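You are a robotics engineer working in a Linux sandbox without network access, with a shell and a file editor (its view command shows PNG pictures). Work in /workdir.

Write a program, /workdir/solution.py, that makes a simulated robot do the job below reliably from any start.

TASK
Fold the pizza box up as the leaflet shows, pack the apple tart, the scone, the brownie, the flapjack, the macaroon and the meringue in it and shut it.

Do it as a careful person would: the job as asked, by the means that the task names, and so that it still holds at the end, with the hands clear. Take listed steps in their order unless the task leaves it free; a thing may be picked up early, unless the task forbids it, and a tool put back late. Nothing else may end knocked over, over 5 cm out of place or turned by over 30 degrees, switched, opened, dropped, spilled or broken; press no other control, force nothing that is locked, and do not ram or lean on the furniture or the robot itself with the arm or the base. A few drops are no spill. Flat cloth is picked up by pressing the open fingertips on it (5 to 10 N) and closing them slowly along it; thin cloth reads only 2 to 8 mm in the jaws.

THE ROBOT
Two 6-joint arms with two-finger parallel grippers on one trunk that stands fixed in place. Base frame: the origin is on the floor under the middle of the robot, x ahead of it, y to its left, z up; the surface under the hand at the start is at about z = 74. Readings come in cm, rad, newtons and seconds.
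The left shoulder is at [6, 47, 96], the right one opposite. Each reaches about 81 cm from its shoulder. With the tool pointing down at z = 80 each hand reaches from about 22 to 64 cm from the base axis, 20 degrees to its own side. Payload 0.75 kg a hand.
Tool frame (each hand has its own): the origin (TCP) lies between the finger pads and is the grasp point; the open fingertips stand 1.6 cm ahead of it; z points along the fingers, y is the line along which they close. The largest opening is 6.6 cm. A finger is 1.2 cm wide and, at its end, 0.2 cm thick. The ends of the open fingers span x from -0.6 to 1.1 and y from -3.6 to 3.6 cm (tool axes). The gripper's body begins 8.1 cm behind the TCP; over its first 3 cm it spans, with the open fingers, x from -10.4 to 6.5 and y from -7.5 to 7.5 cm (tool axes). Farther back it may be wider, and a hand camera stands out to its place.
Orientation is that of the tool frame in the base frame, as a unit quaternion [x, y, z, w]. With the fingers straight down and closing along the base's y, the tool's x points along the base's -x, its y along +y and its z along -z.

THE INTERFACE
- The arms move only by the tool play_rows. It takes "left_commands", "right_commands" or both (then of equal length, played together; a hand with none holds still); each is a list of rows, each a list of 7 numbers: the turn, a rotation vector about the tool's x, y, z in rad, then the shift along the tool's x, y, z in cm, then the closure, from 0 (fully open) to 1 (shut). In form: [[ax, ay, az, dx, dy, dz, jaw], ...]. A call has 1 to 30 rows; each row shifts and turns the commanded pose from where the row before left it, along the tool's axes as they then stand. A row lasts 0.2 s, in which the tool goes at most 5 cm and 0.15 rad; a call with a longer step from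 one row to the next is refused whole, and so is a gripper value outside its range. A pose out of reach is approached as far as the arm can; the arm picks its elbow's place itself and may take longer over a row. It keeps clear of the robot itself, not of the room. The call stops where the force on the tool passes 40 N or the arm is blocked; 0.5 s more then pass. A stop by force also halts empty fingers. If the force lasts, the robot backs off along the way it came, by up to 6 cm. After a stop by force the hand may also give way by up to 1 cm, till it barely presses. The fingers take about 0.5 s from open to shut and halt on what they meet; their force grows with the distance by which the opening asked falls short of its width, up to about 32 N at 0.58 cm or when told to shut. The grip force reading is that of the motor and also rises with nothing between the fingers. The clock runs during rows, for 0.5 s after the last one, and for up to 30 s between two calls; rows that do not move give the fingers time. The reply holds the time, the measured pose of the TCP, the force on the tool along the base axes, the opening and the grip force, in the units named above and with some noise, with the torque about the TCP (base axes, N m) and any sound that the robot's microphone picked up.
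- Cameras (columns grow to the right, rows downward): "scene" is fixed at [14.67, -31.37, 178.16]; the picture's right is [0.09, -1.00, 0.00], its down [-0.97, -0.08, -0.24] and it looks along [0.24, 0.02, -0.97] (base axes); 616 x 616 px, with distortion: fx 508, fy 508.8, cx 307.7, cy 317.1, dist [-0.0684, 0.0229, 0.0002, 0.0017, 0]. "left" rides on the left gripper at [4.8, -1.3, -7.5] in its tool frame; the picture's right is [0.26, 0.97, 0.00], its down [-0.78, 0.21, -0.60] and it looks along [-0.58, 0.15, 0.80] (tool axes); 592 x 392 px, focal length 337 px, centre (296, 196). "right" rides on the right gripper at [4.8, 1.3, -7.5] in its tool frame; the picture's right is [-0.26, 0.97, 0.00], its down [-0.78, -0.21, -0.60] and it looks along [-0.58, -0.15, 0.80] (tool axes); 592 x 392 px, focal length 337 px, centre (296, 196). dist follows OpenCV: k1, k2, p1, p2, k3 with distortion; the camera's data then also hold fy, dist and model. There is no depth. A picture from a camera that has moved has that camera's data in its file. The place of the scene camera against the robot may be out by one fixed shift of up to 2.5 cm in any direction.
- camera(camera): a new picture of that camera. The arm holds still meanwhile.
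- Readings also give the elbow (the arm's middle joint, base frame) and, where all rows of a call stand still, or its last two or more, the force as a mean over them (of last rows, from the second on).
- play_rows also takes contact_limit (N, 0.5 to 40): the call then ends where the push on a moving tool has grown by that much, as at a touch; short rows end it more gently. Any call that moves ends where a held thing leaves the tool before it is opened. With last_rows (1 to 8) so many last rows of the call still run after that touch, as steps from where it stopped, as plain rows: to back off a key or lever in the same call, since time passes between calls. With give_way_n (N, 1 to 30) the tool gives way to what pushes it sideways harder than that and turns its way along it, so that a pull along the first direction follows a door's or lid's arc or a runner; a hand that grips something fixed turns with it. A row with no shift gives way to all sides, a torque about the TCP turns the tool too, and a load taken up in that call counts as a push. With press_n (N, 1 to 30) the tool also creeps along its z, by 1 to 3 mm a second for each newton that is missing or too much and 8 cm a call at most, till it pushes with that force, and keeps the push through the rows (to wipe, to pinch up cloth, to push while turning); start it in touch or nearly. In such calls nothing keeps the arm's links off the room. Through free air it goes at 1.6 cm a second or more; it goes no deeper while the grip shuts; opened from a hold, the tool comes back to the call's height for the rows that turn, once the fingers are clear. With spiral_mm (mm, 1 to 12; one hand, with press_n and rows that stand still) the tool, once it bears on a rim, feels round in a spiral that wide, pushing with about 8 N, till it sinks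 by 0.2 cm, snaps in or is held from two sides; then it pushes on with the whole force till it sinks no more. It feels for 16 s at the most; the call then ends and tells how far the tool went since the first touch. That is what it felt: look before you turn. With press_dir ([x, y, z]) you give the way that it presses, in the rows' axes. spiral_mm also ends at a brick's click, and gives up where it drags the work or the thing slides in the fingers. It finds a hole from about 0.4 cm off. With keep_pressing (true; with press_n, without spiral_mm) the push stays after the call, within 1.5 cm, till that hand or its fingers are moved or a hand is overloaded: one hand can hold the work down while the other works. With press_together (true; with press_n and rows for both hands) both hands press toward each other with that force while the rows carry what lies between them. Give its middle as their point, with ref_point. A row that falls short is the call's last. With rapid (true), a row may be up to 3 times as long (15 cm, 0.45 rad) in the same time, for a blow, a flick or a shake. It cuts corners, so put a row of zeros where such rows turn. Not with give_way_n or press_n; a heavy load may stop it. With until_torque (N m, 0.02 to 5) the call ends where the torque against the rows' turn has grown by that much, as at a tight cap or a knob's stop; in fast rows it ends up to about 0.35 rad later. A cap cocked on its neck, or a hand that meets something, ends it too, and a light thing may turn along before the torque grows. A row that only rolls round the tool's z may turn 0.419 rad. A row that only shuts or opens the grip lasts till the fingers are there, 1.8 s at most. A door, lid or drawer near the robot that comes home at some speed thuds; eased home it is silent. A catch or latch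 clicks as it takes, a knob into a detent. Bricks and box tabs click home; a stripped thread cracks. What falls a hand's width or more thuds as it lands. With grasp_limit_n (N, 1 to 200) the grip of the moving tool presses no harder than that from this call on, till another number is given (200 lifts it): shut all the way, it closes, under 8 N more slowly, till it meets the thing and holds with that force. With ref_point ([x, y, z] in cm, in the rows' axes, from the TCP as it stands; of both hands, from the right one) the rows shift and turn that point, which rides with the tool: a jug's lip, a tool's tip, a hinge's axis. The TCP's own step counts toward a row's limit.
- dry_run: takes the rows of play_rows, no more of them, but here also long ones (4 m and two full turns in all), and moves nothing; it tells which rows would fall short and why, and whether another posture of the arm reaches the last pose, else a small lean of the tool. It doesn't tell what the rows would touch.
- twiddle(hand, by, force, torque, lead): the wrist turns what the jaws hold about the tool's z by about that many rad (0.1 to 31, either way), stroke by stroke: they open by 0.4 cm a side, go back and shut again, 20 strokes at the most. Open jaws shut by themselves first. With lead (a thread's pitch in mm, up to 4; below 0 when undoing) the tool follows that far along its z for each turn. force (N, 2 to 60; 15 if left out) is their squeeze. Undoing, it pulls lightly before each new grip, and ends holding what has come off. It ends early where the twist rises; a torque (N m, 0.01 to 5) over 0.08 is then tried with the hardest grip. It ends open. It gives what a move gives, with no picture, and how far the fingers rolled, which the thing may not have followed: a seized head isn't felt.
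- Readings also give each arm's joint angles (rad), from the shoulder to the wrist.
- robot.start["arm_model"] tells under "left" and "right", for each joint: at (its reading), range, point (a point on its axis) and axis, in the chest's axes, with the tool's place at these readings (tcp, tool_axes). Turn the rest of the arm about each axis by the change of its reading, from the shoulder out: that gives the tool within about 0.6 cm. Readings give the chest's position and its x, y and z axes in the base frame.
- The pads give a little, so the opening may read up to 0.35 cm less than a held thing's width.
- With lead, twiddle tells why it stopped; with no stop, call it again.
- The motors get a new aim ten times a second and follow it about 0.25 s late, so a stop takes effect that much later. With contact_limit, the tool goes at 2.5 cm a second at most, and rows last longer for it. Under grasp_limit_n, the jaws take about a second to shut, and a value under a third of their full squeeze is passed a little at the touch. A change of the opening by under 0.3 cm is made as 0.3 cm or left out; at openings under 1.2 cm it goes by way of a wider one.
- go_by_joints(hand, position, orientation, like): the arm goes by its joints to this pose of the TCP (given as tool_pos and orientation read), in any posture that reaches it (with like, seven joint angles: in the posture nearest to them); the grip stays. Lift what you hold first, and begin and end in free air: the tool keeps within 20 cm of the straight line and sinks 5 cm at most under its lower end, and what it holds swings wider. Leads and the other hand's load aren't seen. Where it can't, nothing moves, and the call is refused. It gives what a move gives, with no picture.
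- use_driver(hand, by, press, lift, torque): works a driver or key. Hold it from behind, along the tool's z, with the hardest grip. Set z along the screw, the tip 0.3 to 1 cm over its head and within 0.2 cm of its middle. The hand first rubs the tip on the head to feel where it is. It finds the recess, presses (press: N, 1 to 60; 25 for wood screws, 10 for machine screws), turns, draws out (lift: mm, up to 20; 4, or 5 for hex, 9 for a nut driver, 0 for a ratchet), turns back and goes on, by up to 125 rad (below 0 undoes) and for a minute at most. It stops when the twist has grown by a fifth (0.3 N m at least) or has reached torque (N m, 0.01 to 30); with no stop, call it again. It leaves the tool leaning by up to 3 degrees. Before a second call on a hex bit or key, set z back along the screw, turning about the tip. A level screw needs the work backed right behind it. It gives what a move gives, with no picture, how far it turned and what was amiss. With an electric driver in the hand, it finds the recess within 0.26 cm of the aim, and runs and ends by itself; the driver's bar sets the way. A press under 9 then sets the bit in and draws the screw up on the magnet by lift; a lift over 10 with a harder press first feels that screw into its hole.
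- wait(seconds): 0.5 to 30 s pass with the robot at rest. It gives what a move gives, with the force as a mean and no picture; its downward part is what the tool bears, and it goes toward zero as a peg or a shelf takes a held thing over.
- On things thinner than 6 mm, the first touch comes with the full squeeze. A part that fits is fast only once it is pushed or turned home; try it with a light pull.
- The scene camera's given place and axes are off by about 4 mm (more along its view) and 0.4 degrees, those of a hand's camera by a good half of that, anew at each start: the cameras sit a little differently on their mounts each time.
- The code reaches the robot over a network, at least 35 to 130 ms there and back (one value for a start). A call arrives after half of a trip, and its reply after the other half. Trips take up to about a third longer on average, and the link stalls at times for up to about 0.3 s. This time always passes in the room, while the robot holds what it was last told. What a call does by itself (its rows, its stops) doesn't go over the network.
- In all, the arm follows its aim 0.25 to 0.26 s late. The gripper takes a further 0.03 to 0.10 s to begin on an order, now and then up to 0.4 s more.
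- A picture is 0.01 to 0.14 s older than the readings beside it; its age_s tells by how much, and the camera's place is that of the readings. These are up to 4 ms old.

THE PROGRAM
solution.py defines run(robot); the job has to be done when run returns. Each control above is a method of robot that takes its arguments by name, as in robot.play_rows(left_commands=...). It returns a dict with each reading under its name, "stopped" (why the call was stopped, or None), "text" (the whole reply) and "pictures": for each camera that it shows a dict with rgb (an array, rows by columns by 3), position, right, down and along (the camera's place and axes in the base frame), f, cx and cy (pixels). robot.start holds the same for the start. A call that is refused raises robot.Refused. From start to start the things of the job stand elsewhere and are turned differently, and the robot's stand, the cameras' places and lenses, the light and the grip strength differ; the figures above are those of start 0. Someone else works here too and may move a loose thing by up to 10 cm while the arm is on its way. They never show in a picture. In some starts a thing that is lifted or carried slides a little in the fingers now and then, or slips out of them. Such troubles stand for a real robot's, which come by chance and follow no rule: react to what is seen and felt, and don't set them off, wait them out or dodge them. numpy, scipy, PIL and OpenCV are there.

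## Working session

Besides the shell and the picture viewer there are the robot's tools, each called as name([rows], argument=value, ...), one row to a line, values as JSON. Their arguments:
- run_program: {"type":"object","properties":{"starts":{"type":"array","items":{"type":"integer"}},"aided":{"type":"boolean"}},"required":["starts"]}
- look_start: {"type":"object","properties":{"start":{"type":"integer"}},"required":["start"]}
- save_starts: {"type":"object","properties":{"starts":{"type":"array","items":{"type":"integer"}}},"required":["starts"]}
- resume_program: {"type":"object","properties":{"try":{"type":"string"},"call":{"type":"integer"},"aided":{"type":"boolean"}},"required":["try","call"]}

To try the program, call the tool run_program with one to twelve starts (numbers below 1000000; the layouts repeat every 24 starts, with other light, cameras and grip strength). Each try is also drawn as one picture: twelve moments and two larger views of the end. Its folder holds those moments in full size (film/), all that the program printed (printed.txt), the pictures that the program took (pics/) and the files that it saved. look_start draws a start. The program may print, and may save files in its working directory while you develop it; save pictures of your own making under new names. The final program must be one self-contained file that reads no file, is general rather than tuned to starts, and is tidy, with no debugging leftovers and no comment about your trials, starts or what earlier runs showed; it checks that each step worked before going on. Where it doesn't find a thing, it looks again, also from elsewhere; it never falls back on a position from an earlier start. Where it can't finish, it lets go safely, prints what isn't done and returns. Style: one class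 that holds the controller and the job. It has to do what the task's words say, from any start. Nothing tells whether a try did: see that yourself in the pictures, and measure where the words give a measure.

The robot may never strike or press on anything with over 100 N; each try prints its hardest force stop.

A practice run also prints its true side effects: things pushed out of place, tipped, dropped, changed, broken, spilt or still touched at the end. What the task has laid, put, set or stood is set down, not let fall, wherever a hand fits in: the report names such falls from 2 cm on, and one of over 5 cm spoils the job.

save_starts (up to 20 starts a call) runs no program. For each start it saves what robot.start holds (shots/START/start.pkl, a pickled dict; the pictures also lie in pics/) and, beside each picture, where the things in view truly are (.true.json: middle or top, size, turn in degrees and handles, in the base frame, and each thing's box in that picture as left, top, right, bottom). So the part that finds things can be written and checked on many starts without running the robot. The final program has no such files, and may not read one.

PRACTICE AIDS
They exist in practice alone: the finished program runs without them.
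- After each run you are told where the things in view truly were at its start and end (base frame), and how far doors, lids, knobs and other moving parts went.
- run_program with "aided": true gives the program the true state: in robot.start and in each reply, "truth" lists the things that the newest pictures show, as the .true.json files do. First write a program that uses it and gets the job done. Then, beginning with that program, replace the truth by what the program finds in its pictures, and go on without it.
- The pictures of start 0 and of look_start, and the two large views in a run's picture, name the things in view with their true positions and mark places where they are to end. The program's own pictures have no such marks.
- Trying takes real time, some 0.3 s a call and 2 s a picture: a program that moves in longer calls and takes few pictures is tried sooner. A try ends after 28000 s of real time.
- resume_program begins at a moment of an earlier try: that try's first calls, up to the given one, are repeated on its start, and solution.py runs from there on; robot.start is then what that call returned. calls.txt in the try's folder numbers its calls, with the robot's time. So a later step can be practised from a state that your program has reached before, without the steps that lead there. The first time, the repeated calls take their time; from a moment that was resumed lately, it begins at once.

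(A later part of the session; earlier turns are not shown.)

```bash
cd /workdir; cat src/a_head.py src/b_ctrl.py
```

```text
"""Folds a pizza box from its flat blank, packs six pastries in it and shuts it."""
import itertools
import math
from typing import NamedTuple

import cv2
import numpy as np
from scipy import ndimage, optimize
from scipy.spatial.transform import Rotation

TABLE = 74.0
CARD = 0.3
WALL_TOP = 0.67
OPEN = 6.6              # widest opening of the jaws
TIP = 1.6               # the fingertips stand this far ahead of the TCP
HANDS = ("left", "right")
X, Y, UP = np.eye(3)
NEAR = (0 * X, 2.5 * X, -2.5 * X, 2.5 * Y, -2.5 * Y)
WORK_PLACE = 42, -44, 180       # where the box is folded (x, y, yaw): all its creases are in the right arm's reach
LID_PLACE = 40, -9, 190         # where it is shut: both arms reach it
PARKING = {"left": [(32, 35, 100, 0)], "right": [(24, -76, 104, -60), (34, -52, 116, -10)]}     # x, y, z, yaw
CELLS = [(x, y) for y in (4.4, -3.4) for x in (5.5, 0, -5.5)]       # the pastries' places in the box
# The way of the fingertip that rolls the inner wall in: how far it is past the front wall's crease and over the table,
# the opening, the hand's lean and the push.
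ROLL_IN = ((1.3, 6.0, 5.0, 27, 0), (2.7, 5.7, 5.0, 27, 0), (4.0, 5.3, 4.65, 25, 1), (5.2, 4.8, 4.3, 22, 2),
           (6.0, 4.3, 4.3, 19, 2), (6.5, 3.7, 3.9, 16, 2), (6.7, 2.9, 3.4, 12, 2), (6.6, 2.1, 2.9, 6, 2),
           (5.9, 2.0, 2.2, -2, 0), (5.3, 2.0, 1.8, -8, 0))
# The lid when it is shut, and when it has sprung open more or less far.
LID_SHAPES = [{"back wall": wall, "lid": lid, "flap": 85.0} for wall, lid in ((88, 94), (82, 70), (74, 60), (66, 52), (53, 54))]
DOWN = np.diag([-1.0, 1.0, -1.0])

UPPER_ARM, FOREARM, HAND, ELBOW_OFFSET = 30.594, 30.0, 19.97, 0.1974
JOINT_RANGE = np.array([[-3.054, 3.054], [-1.815, 1.222], [0.035, 3.107],
                        [-3.054, 3.054], [-1.833, 2.199], [-3.054, 3.054]])
JOINT_LAG = np.array([1.5, 11.0, 7.0, 3.0, 3.0, 3.5]) * 1e-3    # rad by which friction holds each joint back
JOINT_GIVE = np.array([11.0, 3.2, 5.2, 12.0, 5.5, 15.0]) * 1e-3  # rad by which each yields to 1 N m
FLANGE = np.array([[0.0, 0, 1], [0, 1, 0], [-1, 0, 0]])
# How far an arm may be from its model: the joints' zeros, the shoulder's place and tilt, the camera's place and turn.
ARM_DOUBT = np.array([0.02] * 3 + [0.06] * 3 + [0.7, 0.7, 0.3] + [0.006] * 2 + [0.15] * 3 + [0.004] * 3)


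def vec(*values):
    return np.array(values, float)


def unit(v):
    return v / np.linalg.norm(v)


def sind(degrees):
    return math.sin(math.radians(degrees))


def cosd(degrees):
    return math.cos(math.radians(degrees))


def spin(rotation_vector):
    return cv2.Rodrigues(np.asarray(rotation_vector, float))[0]


def turn(axis, degrees):
    return spin(axis * math.radians(degrees))


def rotvec(matrix):
    return Rotation.from_matrix(matrix).as_rotvec()


def wrap(degrees, period=360):
    return (degrees + period / 2) % period - period / 2


def heading(v):
    return math.degrees(math.atan2(v[1], v[0]))


def mirror(hand):
    return 1 if hand == "right" else -1


def shoulder(hand):
    return vec(6, -47 * mirror(hand), 96)


def forward_kinematics(q, hand):
    m, pitch = mirror(hand), q[1] + q[2] - math.pi / 2
    waist = spin(UP * m * q[0])
    wrist = shoulder(hand) + waist @ vec(UPPER_ARM * math.sin(q[1] + ELBOW_OFFSET) + FOREARM * math.cos(pitch), 0,
                                         UPPER_ARM * math.cos(q[1] + ELBOW_OFFSET) - FOREARM * math.sin(pitch))
    axes = waist @ spin(Y * pitch) @ spin(X * m * q[3]) @ spin(Y * q[4]) @ spin(X * m * q[5]) @ FLANGE
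    return wrist + HAND * axes[:, 2], axes


def inverse_kinematics(place, axes, hand, near=None):
    """Joint angles for a tool pose, nearest to `near`; None where the wrist is out of reach."""
    m, wrist = mirror(hand), place - HAND * axes[:, 2] - shoulder(hand)
    waist, radius, span = math.atan2(wrist[1], wrist[0]), math.hypot(*wrist[:2]), np.linalg.norm(wrist)
    if not 2 < span < UPPER_ARM + FOREARM - 1e-3:
        return None
    lean = math.atan2(radius, wrist[2]) - math.acos((UPPER_ARM ** 2 + span ** 2 - FOREARM ** 2) / (2 * UPPER_ARM * span))
    pitch = math.atan2(UPPER_ARM * math.cos(lean) - wrist[2], radius - UPPER_ARM * math.sin(lean))
    rest = (spin(UP * waist) @ spin(Y * pitch)).T @ axes @ FLANGE.T
    q = vec(m * waist, lean - ELBOW_OFFSET, pitch - lean + ELBOW_OFFSET + math.pi / 2,
            m * math.atan2(rest[1, 0], -rest[2, 0]), math.acos(np.clip(rest[0, 0], -1, 1)),
            m * math.atan2(rest[0, 1], rest[0, 2]))
    if near is None:
        return q
    postures = [q, q * vec(1, 1, 1, 1, -1, 1) + vec(0, 0, 0, math.pi, 0, math.pi)]
    for posture in postures:
        posture[[3, 5]] += 2 * math.pi * np.round((near - posture)[[3, 5]] / (2 * math.pi))
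    return min(postures, key=lambda posture: np.abs(posture - near).sum())


def true_pose(q, hand, errors):
    """Where the tool is at these joint readings on an arm with these errors."""
    (place, axes), tilt = forward_kinematics(q + errors[:6], hand), spin(vec(*errors[9:11], 0))
    return shoulder(hand) + errors[6:9] + tilt @ (place - shoulder(hand)), tilt @ axes


def joint_margin(q):
    return -1.0 if q is None else float(np.minimum(q - JOINT_RANGE[:, 0], JOINT_RANGE[:, 1] - q).min())


def gravity_sag(q):
    """How far the shoulder and the elbow come to rest below their command."""
    pitch = q[1] + q[2] - math.pi / 2
    from_elbow = FOREARM * math.cos(pitch) + 10 * math.cos(pitch + q[4])
    return vec(0, 4.5e-4 * (UPPER_ARM * math.sin(q[1] + ELBOW_OFFSET) + from_elbow), 2e-4 * from_elbow, 0, 0, 0)


def joint_strain(q, hand, push):
    """How far the joints yield when the fingertips push with this force (N)."""
    def work(angles):
        place, axes = forward_kinematics(angles, hand)
        return (place + TIP * axes[:, 2]) @ push / 100

    if not push.any():
        return np.zeros(6)
    return JOINT_GIVE * vec(*((work(q + 1e-4 * one) - work(q)) / 1e-4 for one in np.eye(6)))


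def arm_balls(q, hand):
    """Balls (x, y, z, radius) that cover an arm in this posture."""
    place, axes = forward_kinematics(q, hand)
    elbow = shoulder(hand) + spin(UP * mirror(hand) * q[0]) @ spin(Y * (q[1] + ELBOW_OFFSET)) @ UP * UPPER_ARM
    balls = np.array([(*shoulder(hand), 8), (*elbow, 6.5), (*place - HAND * axes[:, 2], 5),
                      (*place - 10 * axes[:, 2], 8), (*place, 4.5)])
    return np.linspace(balls[:-1], balls[1:], 8).reshape(-1, 4)


def parking_poses(hand, camera):
    """The poses in which an arm may wait, first the one that hides least of the table from a camera."""
    rays = np.array([unit(vec(x, y, TABLE) - camera) for x in range(28, 61, 8) for y in range(-78, 11, 8)])

    def hidden(pose):
        balls = arm_balls(inverse_kinematics(*pose, hand), hand)
        return (np.linalg.norm(np.cross(rays[:, None], balls[:, :3] - camera), axis=-1) < balls[:, 3] + 2).any(axis=1).sum()

    return sorted(((vec(x, y, z), turn(UP, yaw) @ DOWN) for x, y, z, yaw in PARKING[hand]), key=hidden)


def aim(place, axes, opening=None, push=0.0):
    """A waypoint: the pose of the TCP, the opening (None keeps it) and the fingertips' push (a number: downward)."""
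    return place, axes, opening, -UP * push if np.isscalar(push) else push


class Panel(NamedTuple):
    """A part of the flat blank, in the box's frame: x to its right side, y toward the lid."""
    parent: str
    crease: tuple       # a point on the crease by which it hangs on its parent
    out: float          # the heading from that crease across the panel
    outline: tuple

    @property
    def width(self):
        return float(((np.array(self.outline) - self.crease) @ vec(cosd(self.out), sind(self.out))).max())


def across(parent, *half):
    """A panel that spans the blank's middle line, from the right half of its outline."""
    return Panel(parent, (0, half[0][1]), math.copysign(90, half[-1][1] - half[0][1]),
                 (*half, *((-x, y) for x, y in half[::-1])))


def pair(name, parent, crease, out, *outline):
    """A panel of the right half and its mirror image."""
    return {f"{side} {name}": Panel(parent.format(side), (sign * crease[0], crease[1]), 90 + sign * (out - 90),
                                    tuple((sign * x, y) for x, y in outline)) for side, sign in (("right", 1), ("left", -1))}


PANELS = {
    "base": across(None, (9.65, -10.17), (9.65, 10.16)),
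    **pair("side", "base", (9.65, 0), 0, (9.65, -9.82), (14.65, -9.82), (14.65, 9.82), (9.65, 9.82)),
    **pair("front ear", "{} side", (9.65, -9.82), -90, (9.95, -9.82), (14.5, -9.82), (14.5, -13.9), (13.4, -15.85), (9.95, -15.85)),
    **pair("back ear", "{} side", (9.65, 9.82), 90, (9.95, 9.82), (14.5, 9.82), (14.5, 13.65), (13.4, 15.6), (9.95, 15.6)),
    "front wall": across("base", (9.8, -10.17), (9.8, -15.17)),
    "wall top": across("front wall", (9.4, -15.17), (9.4, -15.84)),
    "inner wall": across("wall top", (9.35, -15.84), (9.2, -20.7)),
    **pair("tab", "inner wall", (5.3, -20.7), -90, (3.6, -20.7), (7.1, -20.7), (6.9, -21.0), (3.8, -21.0)),
    "back wall": across("base", (9.7, 10.16), (9.7, 15.23)),
    "lid": across("back wall", (9.24, 15.23), (9.24, 34.6)),
    **pair("wing", "lid", (9.24, 26.5), 0,
           (9.24, 15.7), (10.1, 16.0), (11.15, 16.8), (12.35, 18.3), (13.4, 20.35), (13.4, 32.2), (9.24, 33.8)),
    "flap": across("lid", (8.7, 34.6), (7.6, 38.68)),
}
SIDES, FRONT = ("right side", "left side"), ("front wall", "wall top", "inner wall")
EARS = [name for name in PANELS if name.endswith("ear")]


def panel_frames(angles):
    """For each panel the turn and the shift that take it from the flat blank to its folded place."""
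    frames = {"base": (np.eye(3), np.zeros(3))}
    for name, (parent, crease, out, _) in list(PANELS.items())[1:]:
        hinge, fold = vec(*crease, CARD / 2), turn(vec(sind(out), -cosd(out), 0), angles[name])
        axes, shift = frames[parent]
        frames[name] = axes @ fold, shift + axes @ (hinge - fold @ hinge)
    return frames


def hanging_on(creases):
    """For each panel, whether it moves with one of these creases."""
    moves = {None: False}
    for name, panel in PANELS.items():
        moves[name] = name in creases or moves[panel.parent]
    return np.array([moves[name] for name in PANELS])


def panel_edges(outline):
    """The start, the end and the outward normal of each edge of an outline."""
    corners = np.array([(*corner, 0) for corner in outline], float)
    ends = np.roll(corners, -1, axis=0)
    normals = np.cross(ends - corners, UP) / np.linalg.norm(ends - corners, axis=1, keepdims=True)
    return corners, ends, normals * np.sign(np.sum(normals * (corners - corners.mean(0)), axis=1, keepdims=True))


def rim_points(spacing=0.5):
    """Points along the edges of all panels: the panel's number, the place and the outward normal of each."""
    points = [(number, start + (end - start) * part, normal) for number, panel in enumerate(PANELS.values())
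              for start, end, normal in zip(*panel_edges(panel.outline))
              for count in [math.ceil(np.linalg.norm(end - start) / spacing)] for part in (np.arange(count) + 0.5) / count]
    return tuple(np.array(column) for column in zip(*points))


EDGES = {name: panel_edges(panel.outline) for name, panel in PANELS.items()}
RIM_PANEL, RIM_PLACE, RIM_NORMAL = rim_points()


def pinhole(picture):
    """The picture without its lens's distortion, as the logarithm of each colour."""
    f, centre = picture["f"], vec(picture["cx"], picture["cy"])
    rgb = np.ascontiguousarray(picture["rgb"], np.float32)
    if "dist" in picture:
        lens, plain = (np.array([[f, 0, centre[0]], [0, fy, centre[1]], [0, 0, 1]]) for fy in (picture["fy"], f))
        rgb = cv2.undistort(rgb, lens, np.array(picture["dist"], float), None, plain)
    axes = Rotation.from_matrix(np.column_stack([picture[name] for name in ("right", "down", "along")])).as_matrix()
    return View(np.log(cv2.GaussianBlur(rgb, (0, 0), 0.8) + 6), np.array(picture["position"], float), axes, f, centre)


class View(NamedTuple):
    colours: np.ndarray
    place: np.ndarray
    axes: np.ndarray
    f: float
    centre: np.ndarray

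    def pixels(self, points):
        local = (points - self.place) @ self.axes
        return self.centre + self.f * local[..., :2] / np.maximum(local[..., 2:], 0.5)

    def rays(self, pixels):
        rays = np.concatenate([(pixels - self.centre) / self.f, np.ones_like(pixels[..., :1])], axis=-1) @ self.axes.T
        return rays / np.linalg.norm(rays, axis=-1, keepdims=True)

    def seen_from(self, axes, origin):
        """The same view with the camera's place given in another frame."""
        return self._replace(place=(self.place - origin) @ axes, axes=axes.T @ self.axes)


class Fit(NamedTuple):
    """The box as one picture shows it, and the edge points that were found: on the box, in the picture, and their normals."""
    pose: tuple
    angles: dict
    quality: float
    points: np.ndarray
    pixels: np.ndarray
    normals: np.ndarray


def sample(image, pixels):
    pixels = pixels.astype(np.float32)
    return cv2.remap(image, pixels[..., 0], pixels[..., 1], cv2.INTER_LINEAR, borderValue=[math.nan] * 4)


class Kind(NamedTuple):
    """A pastry's shape and its colour: the logarithms of its brightness, red / green and green / blue against the table's."""
    round: bool
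    length: float
    width: float
    rim_height: float
    colour: tuple


KINDS = {
    "apple tart": Kind(True, 4.3, 4.3, 1.6, (-0.6, 0.66, 0.54)),
    "scone": Kind(True, 4.3, 4.3, 1.8, (0.05, 0.33, 0.6)),
    "brownie": Kind(False, 4.0, 4.0, 2.0, (-0.6, 0.4, 0.2)),
    "flapjack": Kind(False, 5.2, 3.0, 1.8, (0.15, 0.2, 0.66)),
    "macaroon": Kind(True, 4.3, 4.3, 1.0, (0.45, 0.03, 0.14)),
    "meringue": Kind(True, 4.3, 4.3, 1.0, (0.35, 0.15, 0.0)),
}


class Pastry(NamedTuple):
    kind: Kind
    spot: np.ndarray
    yaw: float = 0.0
    score: float = 0.0

    def rim(self):
        """Points round the pastry, from its middle, each with the heading of its outward normal."""
        _, length, width = self.kind[:3]
        if self.kind.round:
            return [(turn(UP, out) @ X * width / 2, out) for out in range(0, 360, 15)]
        return [(turn(UP, self.yaw + out) @ vec(deep / 2, wide * part, 0), self.yaw + out) for part in np.linspace(-0.38, 0.38, 6)
                for out, deep, wide in ((0, length, width), (90, width, length), (180, length, width), (270, width, length))]

    def distance(self, point):
        """How far a point lies from the pastry's rim, seen from above."""
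        local = np.abs(turn(UP, -self.yaw) @ (point - self.spot))[:2]
        if self.kind.round:
            return float(np.linalg.norm(local)) - self.kind.width / 2
        return float(np.linalg.norm(np.maximum(local - (self.kind.length / 2, self.kind.width / 2), 0)))


class Grasp(NamedTuple):
    cost: float
    hand: str
    jaw: float          # the heading along which the jaws close
    tilt: float
    width: float


class Unfinished(Exception):
    """A step of the job could not be done."""


class PizzaBoxJob:

    def __init__(self, robot):
        self.robot = robot
        self.clicks = 0
        self.centre, self.yaw, self.angles = vec(45, -30, TABLE), 0.0, dict.fromkeys(PANELS, 0.0)
        self.scene_pose = {}                    # the scene camera's place and axes, once they are measured
        self.loose, self.packed = {}, {}        # the pastries on the table, and the places of those in the box
        self.start_arms()

    # ---------------------------------------------------------------- the arms

    def start_arms(self):
        self.reading = self.robot.start
        self.closure = dict.fromkeys(HANDS, 0.0)
        self.errors = {hand: np.zeros(len(ARM_DOUBT)) for hand in HANDS}
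        self.drag = {hand: np.zeros(6) for hand in HANDS}       # which way each joint last moved
        self.parking = {hand: parking_poses(hand, vec(*self.reading["pictures"]["scene"]["position"])) for hand in HANDS}
        self.goal, self.command, self.was, self.mount = {}, {}, {}, {}
        for hand in HANDS:
            place, axes = self.read_pose(hand)
            self.mount[hand] = pinhole(self.reading["pictures"][hand]).seen_from(axes, place)
            self.was[hand] = self.joints(hand)
            self.rebase(hand)

    def read_pose(self, hand):
        return (np.array(self.reading[hand + "_tool_pos"], float),
                Rotation.from_quat(self.reading[hand + "_orientation"]).as_matrix())

    def joints(self, hand="right"):
        listed = np.delete(np.array(self.reading[hand + "_joint angles"], float), 2)
        exact = inverse_kinematics(*self.read_pose(hand), hand, listed)
        return listed if exact is None or np.abs(exact - listed).max() > 0.03 else exact

    def pose(self, hand="right"):
        return true_pose(self.joints(hand), hand, self.errors[hand])

    def fingertip(self, finger, hand="right"):
        place, axes = self.pose(hand)
        return place + axes @ vec(0, finger * self.opening(hand) / 2, TIP)

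    def opening(self, hand="right"):
        return self.reading[hand + "_opening"]

    def force(self, hand="right"):
        return np.array(self.reading.get(hand + "_mean force", self.reading[hand + "_wrist_force"]), float)

    def posture(self, place, axes, hand="right", near=None):
        """The joint readings at which the tool truly has this pose, or None."""
        errors = self.errors[hand]
        tilt = spin(vec(*errors[9:11], 0))
        q = inverse_kinematics(shoulder(hand) + (place - shoulder(hand) - errors[6:9]) @ tilt, tilt.T @ axes, hand,
                               None if near is None else near + errors[:6])
        return None if q is None else q - errors[:6]

    def solve(self, place, axes, hand, near=None):
        """The joint readings for a pose or, where it is just out of reach, for one a little nearer to the shoulder."""
        inward = unit(shoulder(hand) - place + HAND * axes[:, 2])
        for nearer in (0, 0.5, 1, 2, 3):
            q = self.posture(place + nearer * inward, axes, hand, near)
            if q is not None:
                return q
        raise Unfinished("a place is out of the arm's reach")

    def strain(self, q, hand, push):
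        return joint_strain(q + self.errors[hand][:6], hand, push)

    def command_for(self, q, hand):
        """The pose to command so that the soft joints come to rest at q."""
        return forward_kinematics(q - gravity_sag(q) + JOINT_LAG * self.drag[hand], hand)

    def rebase(self, hand):
        """Takes a free hand's measured pose as the start of its next move."""
        q = self.joints(hand)
        told = inverse_kinematics(*self.command[hand], hand, q) if hand in self.command else None
        if told is not None:
            stood = np.abs(q - self.was[hand]) < 0.006
            self.drag[hand] = np.where(stood, np.clip((told + gravity_sag(q) - q) / JOINT_LAG, -1, 1), self.drag[hand])
        self.goal[hand] = (*self.pose(hand), np.zeros(3))
        self.command[hand] = self.command_for(q, hand)

    def feel(self, hand="right"):
        """Takes a pressing hand's measured pose and push as the start of its next move.

        Returns by how much the joints' command lies beyond what these two explain."""
        q, push = self.joints(hand), -self.force(hand)
        self.goal[hand] = (*self.pose(hand), push)
        told = inverse_kinematics(*self.command[hand], hand, q)
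        return np.zeros(6) if told is None else told - q - self.strain(q, hand, push)

    def move(self, *waypoints, hand="right", step=3.0, swing=6.5, loaded=False, bias=None, **options):
        """Goes through the waypoints by at most step cm and swing degrees a row; tells whether nothing stopped it.

        A loaded hand goes on from where it was told to be, a free one from where it is."""
        if not loaded:
            self.rebase(hand)
        (place, axes, push), sent, closure = self.goal[hand], self.command[hand], self.closure[hand]
        self.was[hand] = self.joints(hand)
        q = self.solve(place, axes, hand, self.was[hand])
        strained = q + self.strain(q, hand, push)
        rows, states = [], []
        for to_place, to_axes, opening, to_push in waypoints:
            to_closure = closure if opening is None else float(np.clip(1 - opening / OPEN, 0, 1))
            twist = rotvec(axes.T @ to_axes)
            count = math.ceil(max(np.linalg.norm(to_place - place) / step, math.degrees(np.linalg.norm(twist)) / swing,
                                  np.linalg.norm(to_push - push) / 8, 0.5) - 1e-6)
            for part in np.arange(1, count + 1) / count:
                goal = place + (to_place - place) * part, axes @ spin(twist * part), push + (to_push - push) * part
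                q, before = self.solve(*goal[:2], hand, q), strained
                strained = q + self.strain(q, hand, goal[2])
                self.drag[hand] = np.clip(self.drag[hand] + (strained - before) / 0.003, -1, 1)
                command = self.command_for(strained, hand) if bias is None else forward_kinematics(strained + bias, hand)
                jaw = closure + (to_closure - closure) * part
                roll, way = rotvec(sent[1].T @ command[1]), command[0] - sent[0]
                pieces = math.ceil(max(np.linalg.norm(roll) / 0.148, np.linalg.norm(way) / 4.9, 1))
                for _ in range(pieces):
                    rows.append([float(v) for v in (*(roll / pieces), *(sent[1].T @ way / pieces), jaw)])
                    sent = sent[0] + way / pieces, sent[1] @ spin(roll / pieces)
                    states.append((goal, sent, jaw, self.drag[hand]))
            place, axes, push, closure = to_place, to_axes, to_push, to_closure
        for first in range(0, len(rows), 30):
            batch = rows[first:first + 30]
            self.reading = self.robot.play_rows(**{hand + "_commands": batch}, **options)
            self.goal[hand], self.command[hand], self.closure[hand], self.drag[hand] = states[first + len(batch) - 1]
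            self.clicks += self.reading["text"].count("click")
            if self.reading["stopped"] or "out of reach" in self.reading["text"]:
                self.goal[hand], self.command[hand] = (*self.pose(hand), np.zeros(3)), self.read_pose(hand)
                self.drag[hand] = np.clip(gravity_sag(self.joints(hand)) / JOINT_LAG, -1, 1)
                if self.closure[hand] < 1:
                    self.closure[hand] = float(np.clip(1 - self.opening(hand) / OPEN, 0, 1))
                return False
        return True

    def settle(self, place, axes, hand="right", opening=None, within=0.15, **options):
        """Goes to a pose in free air and corrects what the joints fall short by."""
        for _ in range(3):
            self.move(aim(place, axes, opening), hand=hand, **options)
            if (np.linalg.norm(self.fingertip(0, hand) - place - TIP * axes[:, 2]) < within
                    and np.linalg.norm(rotvec(self.pose(hand)[1].T @ axes)) < 0.015):
                return

    def shift(self, by, hand="right", opening=None, **options):
        place, axes = self.goal[hand][:2] if options.get("loaded") else self.pose(hand)
        return self.move(aim(place + by, axes, opening), hand=hand, **options)

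    def grip(self, opening, hand="right", **options):
        place, axes, push = self.goal[hand]
        return self.move(aim(place, axes, opening, push), hand=hand, loaded=True, **options)

    def pause(self, seconds):
        self.reading = self.robot.wait(seconds=seconds)
        self.clicks += self.reading["text"].count("click")

    def travel(self, place, axes, hand="right", opening=None, floor=9.5):
        """Goes to a pose through the air, by the joints, with the TCP at least floor cm over the table."""
        now, now_axes = self.pose(hand)
        start, end = (vec(*p[:2], max(p[2], TABLE + floor)) for p in (now, place))
        first, last = self.solve(start, now_axes, hand, self.joints(hand)), self.solve(end, axes, hand)
        way = [aim(start, now_axes)] if start[2] > now[2] + 0.1 else []
        count = math.ceil(max(np.abs(last - first).max() / 0.11, np.linalg.norm(end - start) / 3.5, 1))
        for part in np.arange(1, count + 1) / count:
            on_way, way_axes = true_pose(first + (last - first) * part, hand, self.errors[hand])
            on_way[2] = max(on_way[2], TABLE + floor)
            way.append(aim(on_way, way_axes, opening))
        return self.move(*way, aim(place, axes, opening), hand=hand, step=4.0, swing=7.5)

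    def park(self, hand, choice=0):
        """Takes a hand out of the other one's way and out of the scene camera's view of the work."""
        place, axes = self.parking[hand][choice]
        for _ in range(3):
            if np.linalg.norm(self.pose(hand)[0] - place) > 3:
                self.travel(place, axes, hand, floor=max(16, self.headroom()))
```

```bash
cd /workdir; cat src/c_see.py
```

```text
    # ---------------------------------------------------------------- seeing the box

    def at(self, x, y, z=0.0):
        return self.centre + turn(UP, self.yaw) @ vec(x, y, z)

    def on_box(self, point):
        return (point - self.centre) @ turn(UP, self.yaw)

    def camera_pose(self, q, hand, errors):
        (place, axes), mount = true_pose(q, hand, errors), self.mount[hand]
        return {"place": place + axes @ (mount.place + errors[11:14]), "axes": axes @ spin(errors[14:]) @ mount.axes}

    def view(self, camera):
        view = pinhole(self.robot.camera(camera=camera)["pictures"][camera])
        if camera == "scene":
            return self.without_arms(view._replace(**self.scene_pose))
        return view._replace(**self.camera_pose(self.joints(camera), camera, self.errors[camera]))

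    def without_arms(self, view):
        """The picture with what the arms hide left out."""
        hidden = np.zeros(view.colours.shape[:2], np.uint8)
        for hand in HANDS:
            for ball in arm_balls(self.joints(hand) + self.errors[hand][:6], hand):
                radius = ball[3] * view.f / ((ball[:3] - view.place) @ view.axes[:, 2])
                cv2.circle(hidden, view.pixels(ball[:3]).astype(int).tolist(), int(radius), 1, -1)
        view.colours[hidden > 0] = math.nan
        return view

    def view_of(self, focus, axes, hand, height):
        """A picture of a point, taken with the hand's axes as given and the fingertips this high; None if out of reach."""
        sight = axes @ unit(vec(-0.4, -0.1 * mirror(hand), 0.9))
        camera = axes @ self.mount[hand].place
        place = focus - camera - sight * (TABLE + height + TIP + camera[2] - focus[2]) / -sight[2]
        q = self.posture(place, axes, hand)
        if joint_margin(q) < 0.12 or q[2] < 0.35 or q[4] < 0.2 or place[0] < 26:
            return None
        self.travel(place, axes, hand, opening=OPEN, floor=min(height, self.headroom()))
        self.pause(0.5)
        return self.view(hand)

    def overviews(self):
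        """Pictures of the whole table from the right hand's camera."""
        for focus in (vec(x, y, TABLE) for y in (0, -18, -40) for x in (54, 36)):
            roll, height = turn(UP, heading(focus - shoulder("right"))), max(24, self.headroom())
            tries = (self.view_of(focus, roll @ turn(Y, -lean) @ DOWN, "right", height) for lean in (-12, 0, 12, 24))
            yield from itertools.islice(filter(None, tries), 1)

    def headroom(self):
        """The height over the table at which the TCP passes over the box."""
        frames = panel_frames(self.angles)
        return max(9.5, self.folded(frames, np.arange(len(RIM_PANEL)), RIM_PLACE)[:, 2].max() + 4)

    def card_distance(self, view, frames, pixels):
        """How far from the camera the rays through these pixels meet the folded card."""
        rays, nearest = view.rays(pixels), np.full(len(pixels), np.inf)
        for name, (axes, shift) in frames.items():
            start, way, (corners, _, normals) = (view.place - shift) @ axes, rays @ axes, EDGES[name]
            for face in (0, CARD):
                distance = (face - start[2]) / np.where(np.abs(way[:, 2]) < 1e-6, 1e-6, way[:, 2])
                inside = ((start + way * distance[:, None]) @ normals.T <= np.sum(corners * normals, axis=1)).all(axis=1)
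                nearest = np.where(inside & (distance > 0), np.minimum(nearest, distance), nearest)
        return nearest

    def folded(self, frames, which, points, shifted=True):
        axes, shifts = (np.array(part)[RIM_PANEL[which]] for part in zip(*frames.values()))
        return np.einsum("nij,nj->ni", axes, points) + shifts * shifted

    def outline(self, view, angles):
        """The rim points that show as edges: their numbers, flat places, pixels and normals, and which have the table behind them."""
        frames, every = panel_frames(angles), np.arange(len(RIM_PANEL))
        places = self.folded(frames, every, RIM_PLACE)
        pixels = view.pixels(places)
        along, outward, face = (view.pixels(places + self.folded(frames, every, way, False)) - pixels for way in
                                (0.1 * np.cross(RIM_NORMAL, UP), 0.1 * RIM_NORMAL, np.tile(CARD * UP, (len(every), 1))))
        normals = along[:, ::-1] * (1, -1) / (np.linalg.norm(along, axis=1, keepdims=True) + 1e-9)
        normals *= np.where(np.sum(normals * outward, axis=1, keepdims=True) < 0, -1, 1)
        upper = np.sum(normals * face, axis=1, keepdims=True) > 0
        pixels, distance = pixels + upper * face, np.linalg.norm(places - view.place, axis=1)
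        size = vec(*view.colours.shape[1::-1])
        which = np.flatnonzero((np.abs(pixels - size / 2) < size / 2 - 4).all(axis=1))
        step = normals[which] * view.f / distance[which, None]
        before, behind, beyond = (self.card_distance(view, frames, pixels[which] + step * cm) - distance[which]
                                  for cm in (-0.06, 0.1, 0.45))
        shown = (before > -1) & (behind > 1.2) & (beyond > 1.2)
        which = which[shown]
        return (which, RIM_PLACE[which] + upper[which] * CARD * UP, pixels[which], normals[which],
                np.isinf(behind[shown]) & np.isinf(beyond[shown]))

    def edge_layers(self, view):
        """How yellow and how bright each pixel is; what the black fingers hide is left out."""
        red, green, blue = np.moveaxis(view.colours, -1, 0)
        layers = np.dstack([1.7 * green - blue - 0.7 * red, (red + green) / 2])
        dark = ((red < np.nanpercentile(red, 85) - 1.05) & (layers[..., 0] < np.nanpercentile(layers[..., 0], 85))).astype(np.uint8)
        fingers = cv2.dilate(cv2.morphologyEx(dark, cv2.MORPH_OPEN, np.ones((9, 9), np.uint8)), np.ones((9, 9), np.uint8))
        layers[fingers > 0] = math.nan
        return layers

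    def edge_strength(self, layers, pixels, normals, on_table, reach):
        """How much of an edge there is at each whole pixel from -reach to reach along the normals."""
        steps = np.arange(-reach - 2, reach + 3)[None, :, None]
        profile = np.mean([sample(layers, (pixels + side * normals[:, ::-1] * (1, -1))[:, None] + steps * normals[:, None])
                           for side in (-2, 0, 2)], axis=0)
        drop = (profile[:, :-4] + profile[:, 1:-3] - profile[:, 3:-1] - profile[:, 4:]) / 2
        return np.where(on_table[:, None], drop[..., 0] / 0.15, np.abs(drop[..., 1]) / 0.3)

    def fit_box(self, view, pivot, pose, angles, free, doubt, reaches, unknown=()):
        """Moves the box and the free creases till the model's edges lie on those of the picture.

        pose is the box's (axes, origin); it tips about the pivot. doubt is how far off the pose (cm, degrees) and each
        free crease may be. Panels that hang on an unknown crease are left out."""
        layers, change = self.edge_layers(view), np.zeros(len(doubt))

        def changed(by):
            tip = spin(np.radians(vec(*by[3:5], 0)))
            return ((tip @ turn(UP, by[5]) @ pose[0], pivot + tip @ (pose[1] + by[:3] - pivot)),
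                    {**angles, **{name: angles[name] + more for name, more in zip(free, by[6:])}})

        def offsets(by):
            to_pose, to_angles = changed(by)
            moved = view.seen_from(*to_pose).pixels(self.folded(panel_frames(to_angles), which, places))
            return np.sum((moved - pixels) * normals, axis=1)

        for reach in reaches:
            now_pose, now_angles = changed(change)
            which, places, pixels, normals, on_table = self.outline(view.seen_from(*now_pose), now_angles)
            if len(which) < 20:
                return Fit(pose, angles, 0.0, *np.zeros((3, 0)))
            strength = self.edge_strength(layers, pixels, normals, on_table, reach)
            clear = np.isfinite(strength[:, reach]) & ~hanging_on(unknown)[RIM_PANEL[which]]
            strength = np.nan_to_num(strength)
            best = np.argmax(strength[:, 1:-1] * (1 - 0.4 * np.linspace(-1, 1, 2 * reach - 1) ** 2), axis=1) + 1
            before, peak, after = (strength[np.arange(len(best)), best + side] for side in (-1, 0, 1))
            found = best - reach + np.clip((after - before) / np.maximum(4 * peak - 2 * before - 2 * after, 1e-3), -1, 1)
            weight = np.clip((peak - 0.25) / 0.35, 0, 1) * clear * np.where(on_table | (reach < 10), 1, 0.1)
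            here = offsets(change)
            slopes = np.column_stack([(offsets(change + 0.01 * one) - here) / 0.01 for one in np.eye(len(doubt))])
            step = np.zeros(len(doubt))
            for scale in np.geomspace(reach, max(reach / 6, 0.8), 6):
                robust = weight / (1 + ((found - here - slopes @ step) / scale) ** 2) / (4 * scale ** 2 + 4)
                step = np.linalg.solve(slopes.T @ (slopes * robust[:, None]) + np.diag(doubt ** -2.0),
                                       slopes.T @ (robust * (found - here)) - change / doubt ** 2)
            change += step
        matched = clear & (peak > 0.35) & (np.abs(found - here - slopes @ step) < 1.6)
        self._debug = pixels, normals, on_table, clear, matched, found - here - slopes @ step, which
        pose, angles = changed(change)
        return Fit(pose, angles, np.sum(matched & on_table) / (np.sum(clear & on_table) + 12),
                   self.folded(panel_frames(angles), which, places)[matched],
                   (pixels + found[:, None] * normals)[matched], normals[matched])

    def agreement(self, view, layers, angles):
        """How well the picture bears out the edges that the box would show with these crease angles."""
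        _, _, pixels, normals, on_table = self.outline(view, angles)
        strength = self.edge_strength(layers, pixels, normals, on_table, 3) * (1 - np.linspace(-0.7, 0.7, 7) ** 2)
        return float(np.nansum(np.clip(strength.max(axis=1), 0, 0.8) - 0.3))

    def read_box(self, view, focus, free):
        """The box's exact pose, and the angles of the free creases within their ranges, from a picture of a hand's camera."""
        layers, angles, doubt = self.edge_layers(view), self.angles, vec(0.25, 0.25, 0.08, 0.15, 0.15, 0.6, *[5] * len(free))
        pose = self.fit_box(view, focus, (turn(UP, self.yaw), self.centre), angles, [], doubt[:6], (10, 6, 4), free).pose
        for name, (least, most) in [*free.items()] * min(len(free), 2):
            tries = [{**angles, name: angle} for angle in np.arange(least, most + 1, 3.0)]
            angles = max(tries, key=lambda one: self.agreement(view.seen_from(*pose), layers, one))
        return self.fit_box(view, focus, pose, angles, list(free), doubt, (6, 4, 4))

    def look(self, x, y, facing, free=(), height=17, slant=np.eye(3), steady=False):
        """Measures the box anew, looking at its point (x, y) along the heading facing (in its own frame) or from elsewhere.

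        A steady box has just been found or is held: the scene camera is not asked, and fewer edges will do."""
        missed, located = 0, steady
        for lean, more, higher in itertools.product((0, 15, 30), (0, 180, 45, -45, 90, -90), (0, 6)):
            if not located:
                located = self.find_box(unknown=free, park=missed > 1)
            focus, ahead = self.at(x, y), turn(UP, self.yaw + facing + more) @ X
            axes = turn(np.cross(unit(focus - shoulder("right")), UP), lean) @ slant @ turn(UP, heading(ahead)) @ DOWN
            view = self.view_of(focus - 4 * ahead, axes, "right", height + higher)
            if view is None:
                continue
            fit = self.read_box(view, focus, dict(free))
            if self.accept(view, fit, focus, free, missed + 4 * steady):
                self.adopt(fit)
                return fit.quality
            missed, located = missed + 1, steady
            if missed > 7:
                break
        raise Unfinished("the box could not be made out")

    def accept(self, view, fit, focus, free, missed):
        return fit.quality > 0.5 - 0.04 * missed

    def search_box(self, view, angles, unknown, radius, turned):
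        """Finds the box in a picture of the scene camera, within radius cm and turned degrees of where it was."""
        cell, half = 0.5, 84
        steps = np.arange(-round(radius / cell) - half, round(radius / cell) + half + 1) * cell
        ground = self.centre + np.stack([*np.meshgrid(steps, steps, indexing="ij"), np.zeros((len(steps),) * 2)], axis=-1)
        yellow = sample(self.edge_layers(view)[..., 0], view.pixels(ground))
        table = np.nanpercentile(yellow[np.abs(ground[..., 0] - 48) < 24], 30)
        card = np.nan_to_num(np.clip((yellow - table) / 0.2, 0, 1), nan=0.3)
        seen = view.seen_from(turn(UP, self.yaw), self.centre)
        which, _, pixels, normals, on_table = self.outline(seen, angles)
        used = on_table & ~hanging_on(unknown)[RIM_PANEL[which]]
        rays = [seen.rays((pixels + side * normals * seen.f / np.linalg.norm(seen.place))[used]) for side in (-0.8, 0.8)]
        inside, outside = (seen.place - way * seen.place[2] / way[:, 2:] for way in rays)
        found = []
        for yaw in self.yaw + np.arange(-turned, turned + 1, 3):
            pattern = np.zeros((2 * half + 1, 2 * half + 1), np.float32)
            for points, sign in ((inside, 1), (outside, -1)):
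                cells = np.clip(np.round((points @ turn(UP, yaw).T)[:, :2] / cell).astype(int), -half, half) + half
                np.add.at(pattern, tuple(cells.T), sign)
            scores = cv2.matchTemplate(card, pattern, cv2.TM_CCORR)
            found.append((scores.max(), yaw, *ground[half:, half:][np.unravel_index(scores.argmax(), scores.shape)]))
        _, yaw, *centre = max(found)
        doubt = vec(1, 1, 0.01 if self.scene_pose else 1, 0.02, 0.02, 3)
        return self.fit_box(view, vec(*centre), (turn(UP, yaw), vec(*centre)), angles, [], doubt, (8, 5, 4), unknown)

    def adopt(self, fit):
        self.centre, self.yaw, self.angles = vec(*fit.pose[1][:2], TABLE), heading(fit.pose[0][:, 0]), fit.angles

    def find_box(self, guesses=({},), unknown=(), park=True, by_hand=True):
        """Looks for the box with the scene camera, in whichever of the guessed shapes fits best; returns the picture and the fit.

        Panels that hang on an unknown crease are left out. Where the box is not made out, the arms go out of the way,
        the search widens and at last the right hand's camera is asked."""
        def views():
            for attempt in range(0 if not park else 1 if self.scene_pose else 2, 5):
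                for hand in HANDS if attempt else ():
                    self.park(hand, -1 if attempt == 3 else 0)
                yield attempt, self.view("scene")
            if by_hand:
                yield from ((2, view) for view in self.overviews())

        unknown = [*unknown, *(ear for ear in EARS if self.angles[PANELS[ear].parent] > 5)]
        for attempt, view in views():
            bounds = ((5, 12), (13, 45), (40, 75 if self.scene_pose else 180))[min(attempt, 2)]
            fits = (self.search_box(view, {**self.angles, **guess}, unknown, *bounds) for guess in guesses)
            fit = max(fits, key=lambda fit: self.agreement(view.seen_from(*fit.pose), self.edge_layers(view), fit.angles))
            if self.located(view, fit, unknown, attempt):
                self.adopt(fit)
                return view, fit
        raise Unfinished("the box was not found")

    def located(self, view, fit, unknown, attempt):
        return fit.quality > (0.55, 0.4, 0.4, 0.33, 0.28)[attempt] and len(fit.points) > 50

    def sight_box(self, view, hand, count):
        """The box's edges in the picture of an arm that has been measured by only so many others."""
        doubt = vec(1.5, 1.5, 0.7, 4, 4, 5) / min(1 + count, 3)
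        return max((self.fit_box(view, self.fingertip(0, hand), (turn(UP, self.yaw), self.centre + off), self.angles, [], doubt,
                                 (40, 24, 12, 6, 4, 4)) for off in ([0 * X] if count else NEAR)), key=lambda fit: fit.quality)

    def calibrate(self, hand, wanted, foci, sight):
        """Learns how far an arm and its camera are from their readings, from pictures of known things at these foci."""
        sightings, missed = [], 0

        def misfit(unknown):
            errors, (x, y, yaw) = unknown[:-3] * ARM_DOUBT, unknown[-3:]
            pose = turn(UP, self.yaw + yaw), self.centre + vec(x, y, 0)
            gaps = [np.sum((self.mount[hand]._replace(**self.camera_pose(q, hand, errors)).seen_from(*pose).pixels(fit.points)
                            - fit.pixels) * fit.normals, axis=1) for q, fit in sightings]
            return np.concatenate([*(np.arcsinh(gap) / 2 for gap in gaps), unknown[:-3], unknown[-3:] / (2 if hand == "right" else 0.01)])

        for number in range(600):
            focus = self.at(*foci[number % len(foci)])
            roll = heading(focus - shoulder(hand)) + wrap(137.5 * number, 250)
            lean = turn(turn(UP, 97 * number) @ X, (0, 25, 12)[number % 3])
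            view = self.view_of(focus, lean @ turn(UP, roll) @ DOWN, hand, (24, 15, 20, 13)[number % 4] if sightings else 26)
            if view is None:
                continue
            fit = sight(view, hand, len(sightings))
            self.tell(f"calibrate {number} quality {fit.quality:.2f} n {len(fit.points)}", hand)
            if fit.quality < 0.55:
                missed += 1
                if missed > 10:
                    break
                if missed % 3 == 0 and hand == "right":
                    self.find_box()
                    sightings = []
                continue
            sightings.append((self.joints(hand), fit))
            unknown = np.concatenate([self.errors[hand] / ARM_DOUBT, np.zeros(3)])
            unknown = optimize.least_squares(misfit, unknown).x
            self.errors[hand] = unknown[:-3] * ARM_DOUBT
            self.centre, self.yaw = self.centre + vec(*unknown[-3:-1], 0), self.yaw + unknown[-1]
            if len(sightings) == wanted:
                return
        if len(sightings) < 3:
            raise Unfinished(f"the {hand} hand's camera made out too little")

    def take_bearings(self):
        """Finds the flat blank and measures the right arm and the scene camera against it, while it lies still."""
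        self.find_box()
        for _ in range(4):
            before = self.centre, self.yaw
            self.calibrate("right", 8, ((0, 12), (0, -14), (8, 14), (-8, -12), (8, -12), (-8, 14), (0, 30)), self.sight_box)
            centre, yaw = self.centre, self.yaw
            view, fit = self.find_box(by_hand=False)
            if np.linalg.norm(self.centre - before[0]) < 0.3 and abs(wrap(self.yaw - before[1])) < 0.6:
                seen = view.seen_from(*fit.pose)
                self.scene_pose = {"place": centre + turn(UP, yaw) @ seen.place, "axes": turn(UP, yaw) @ seen.axes}
                self.centre, self.yaw = centre, yaw
                return
        raise Unfinished("the blank does not lie still")
```

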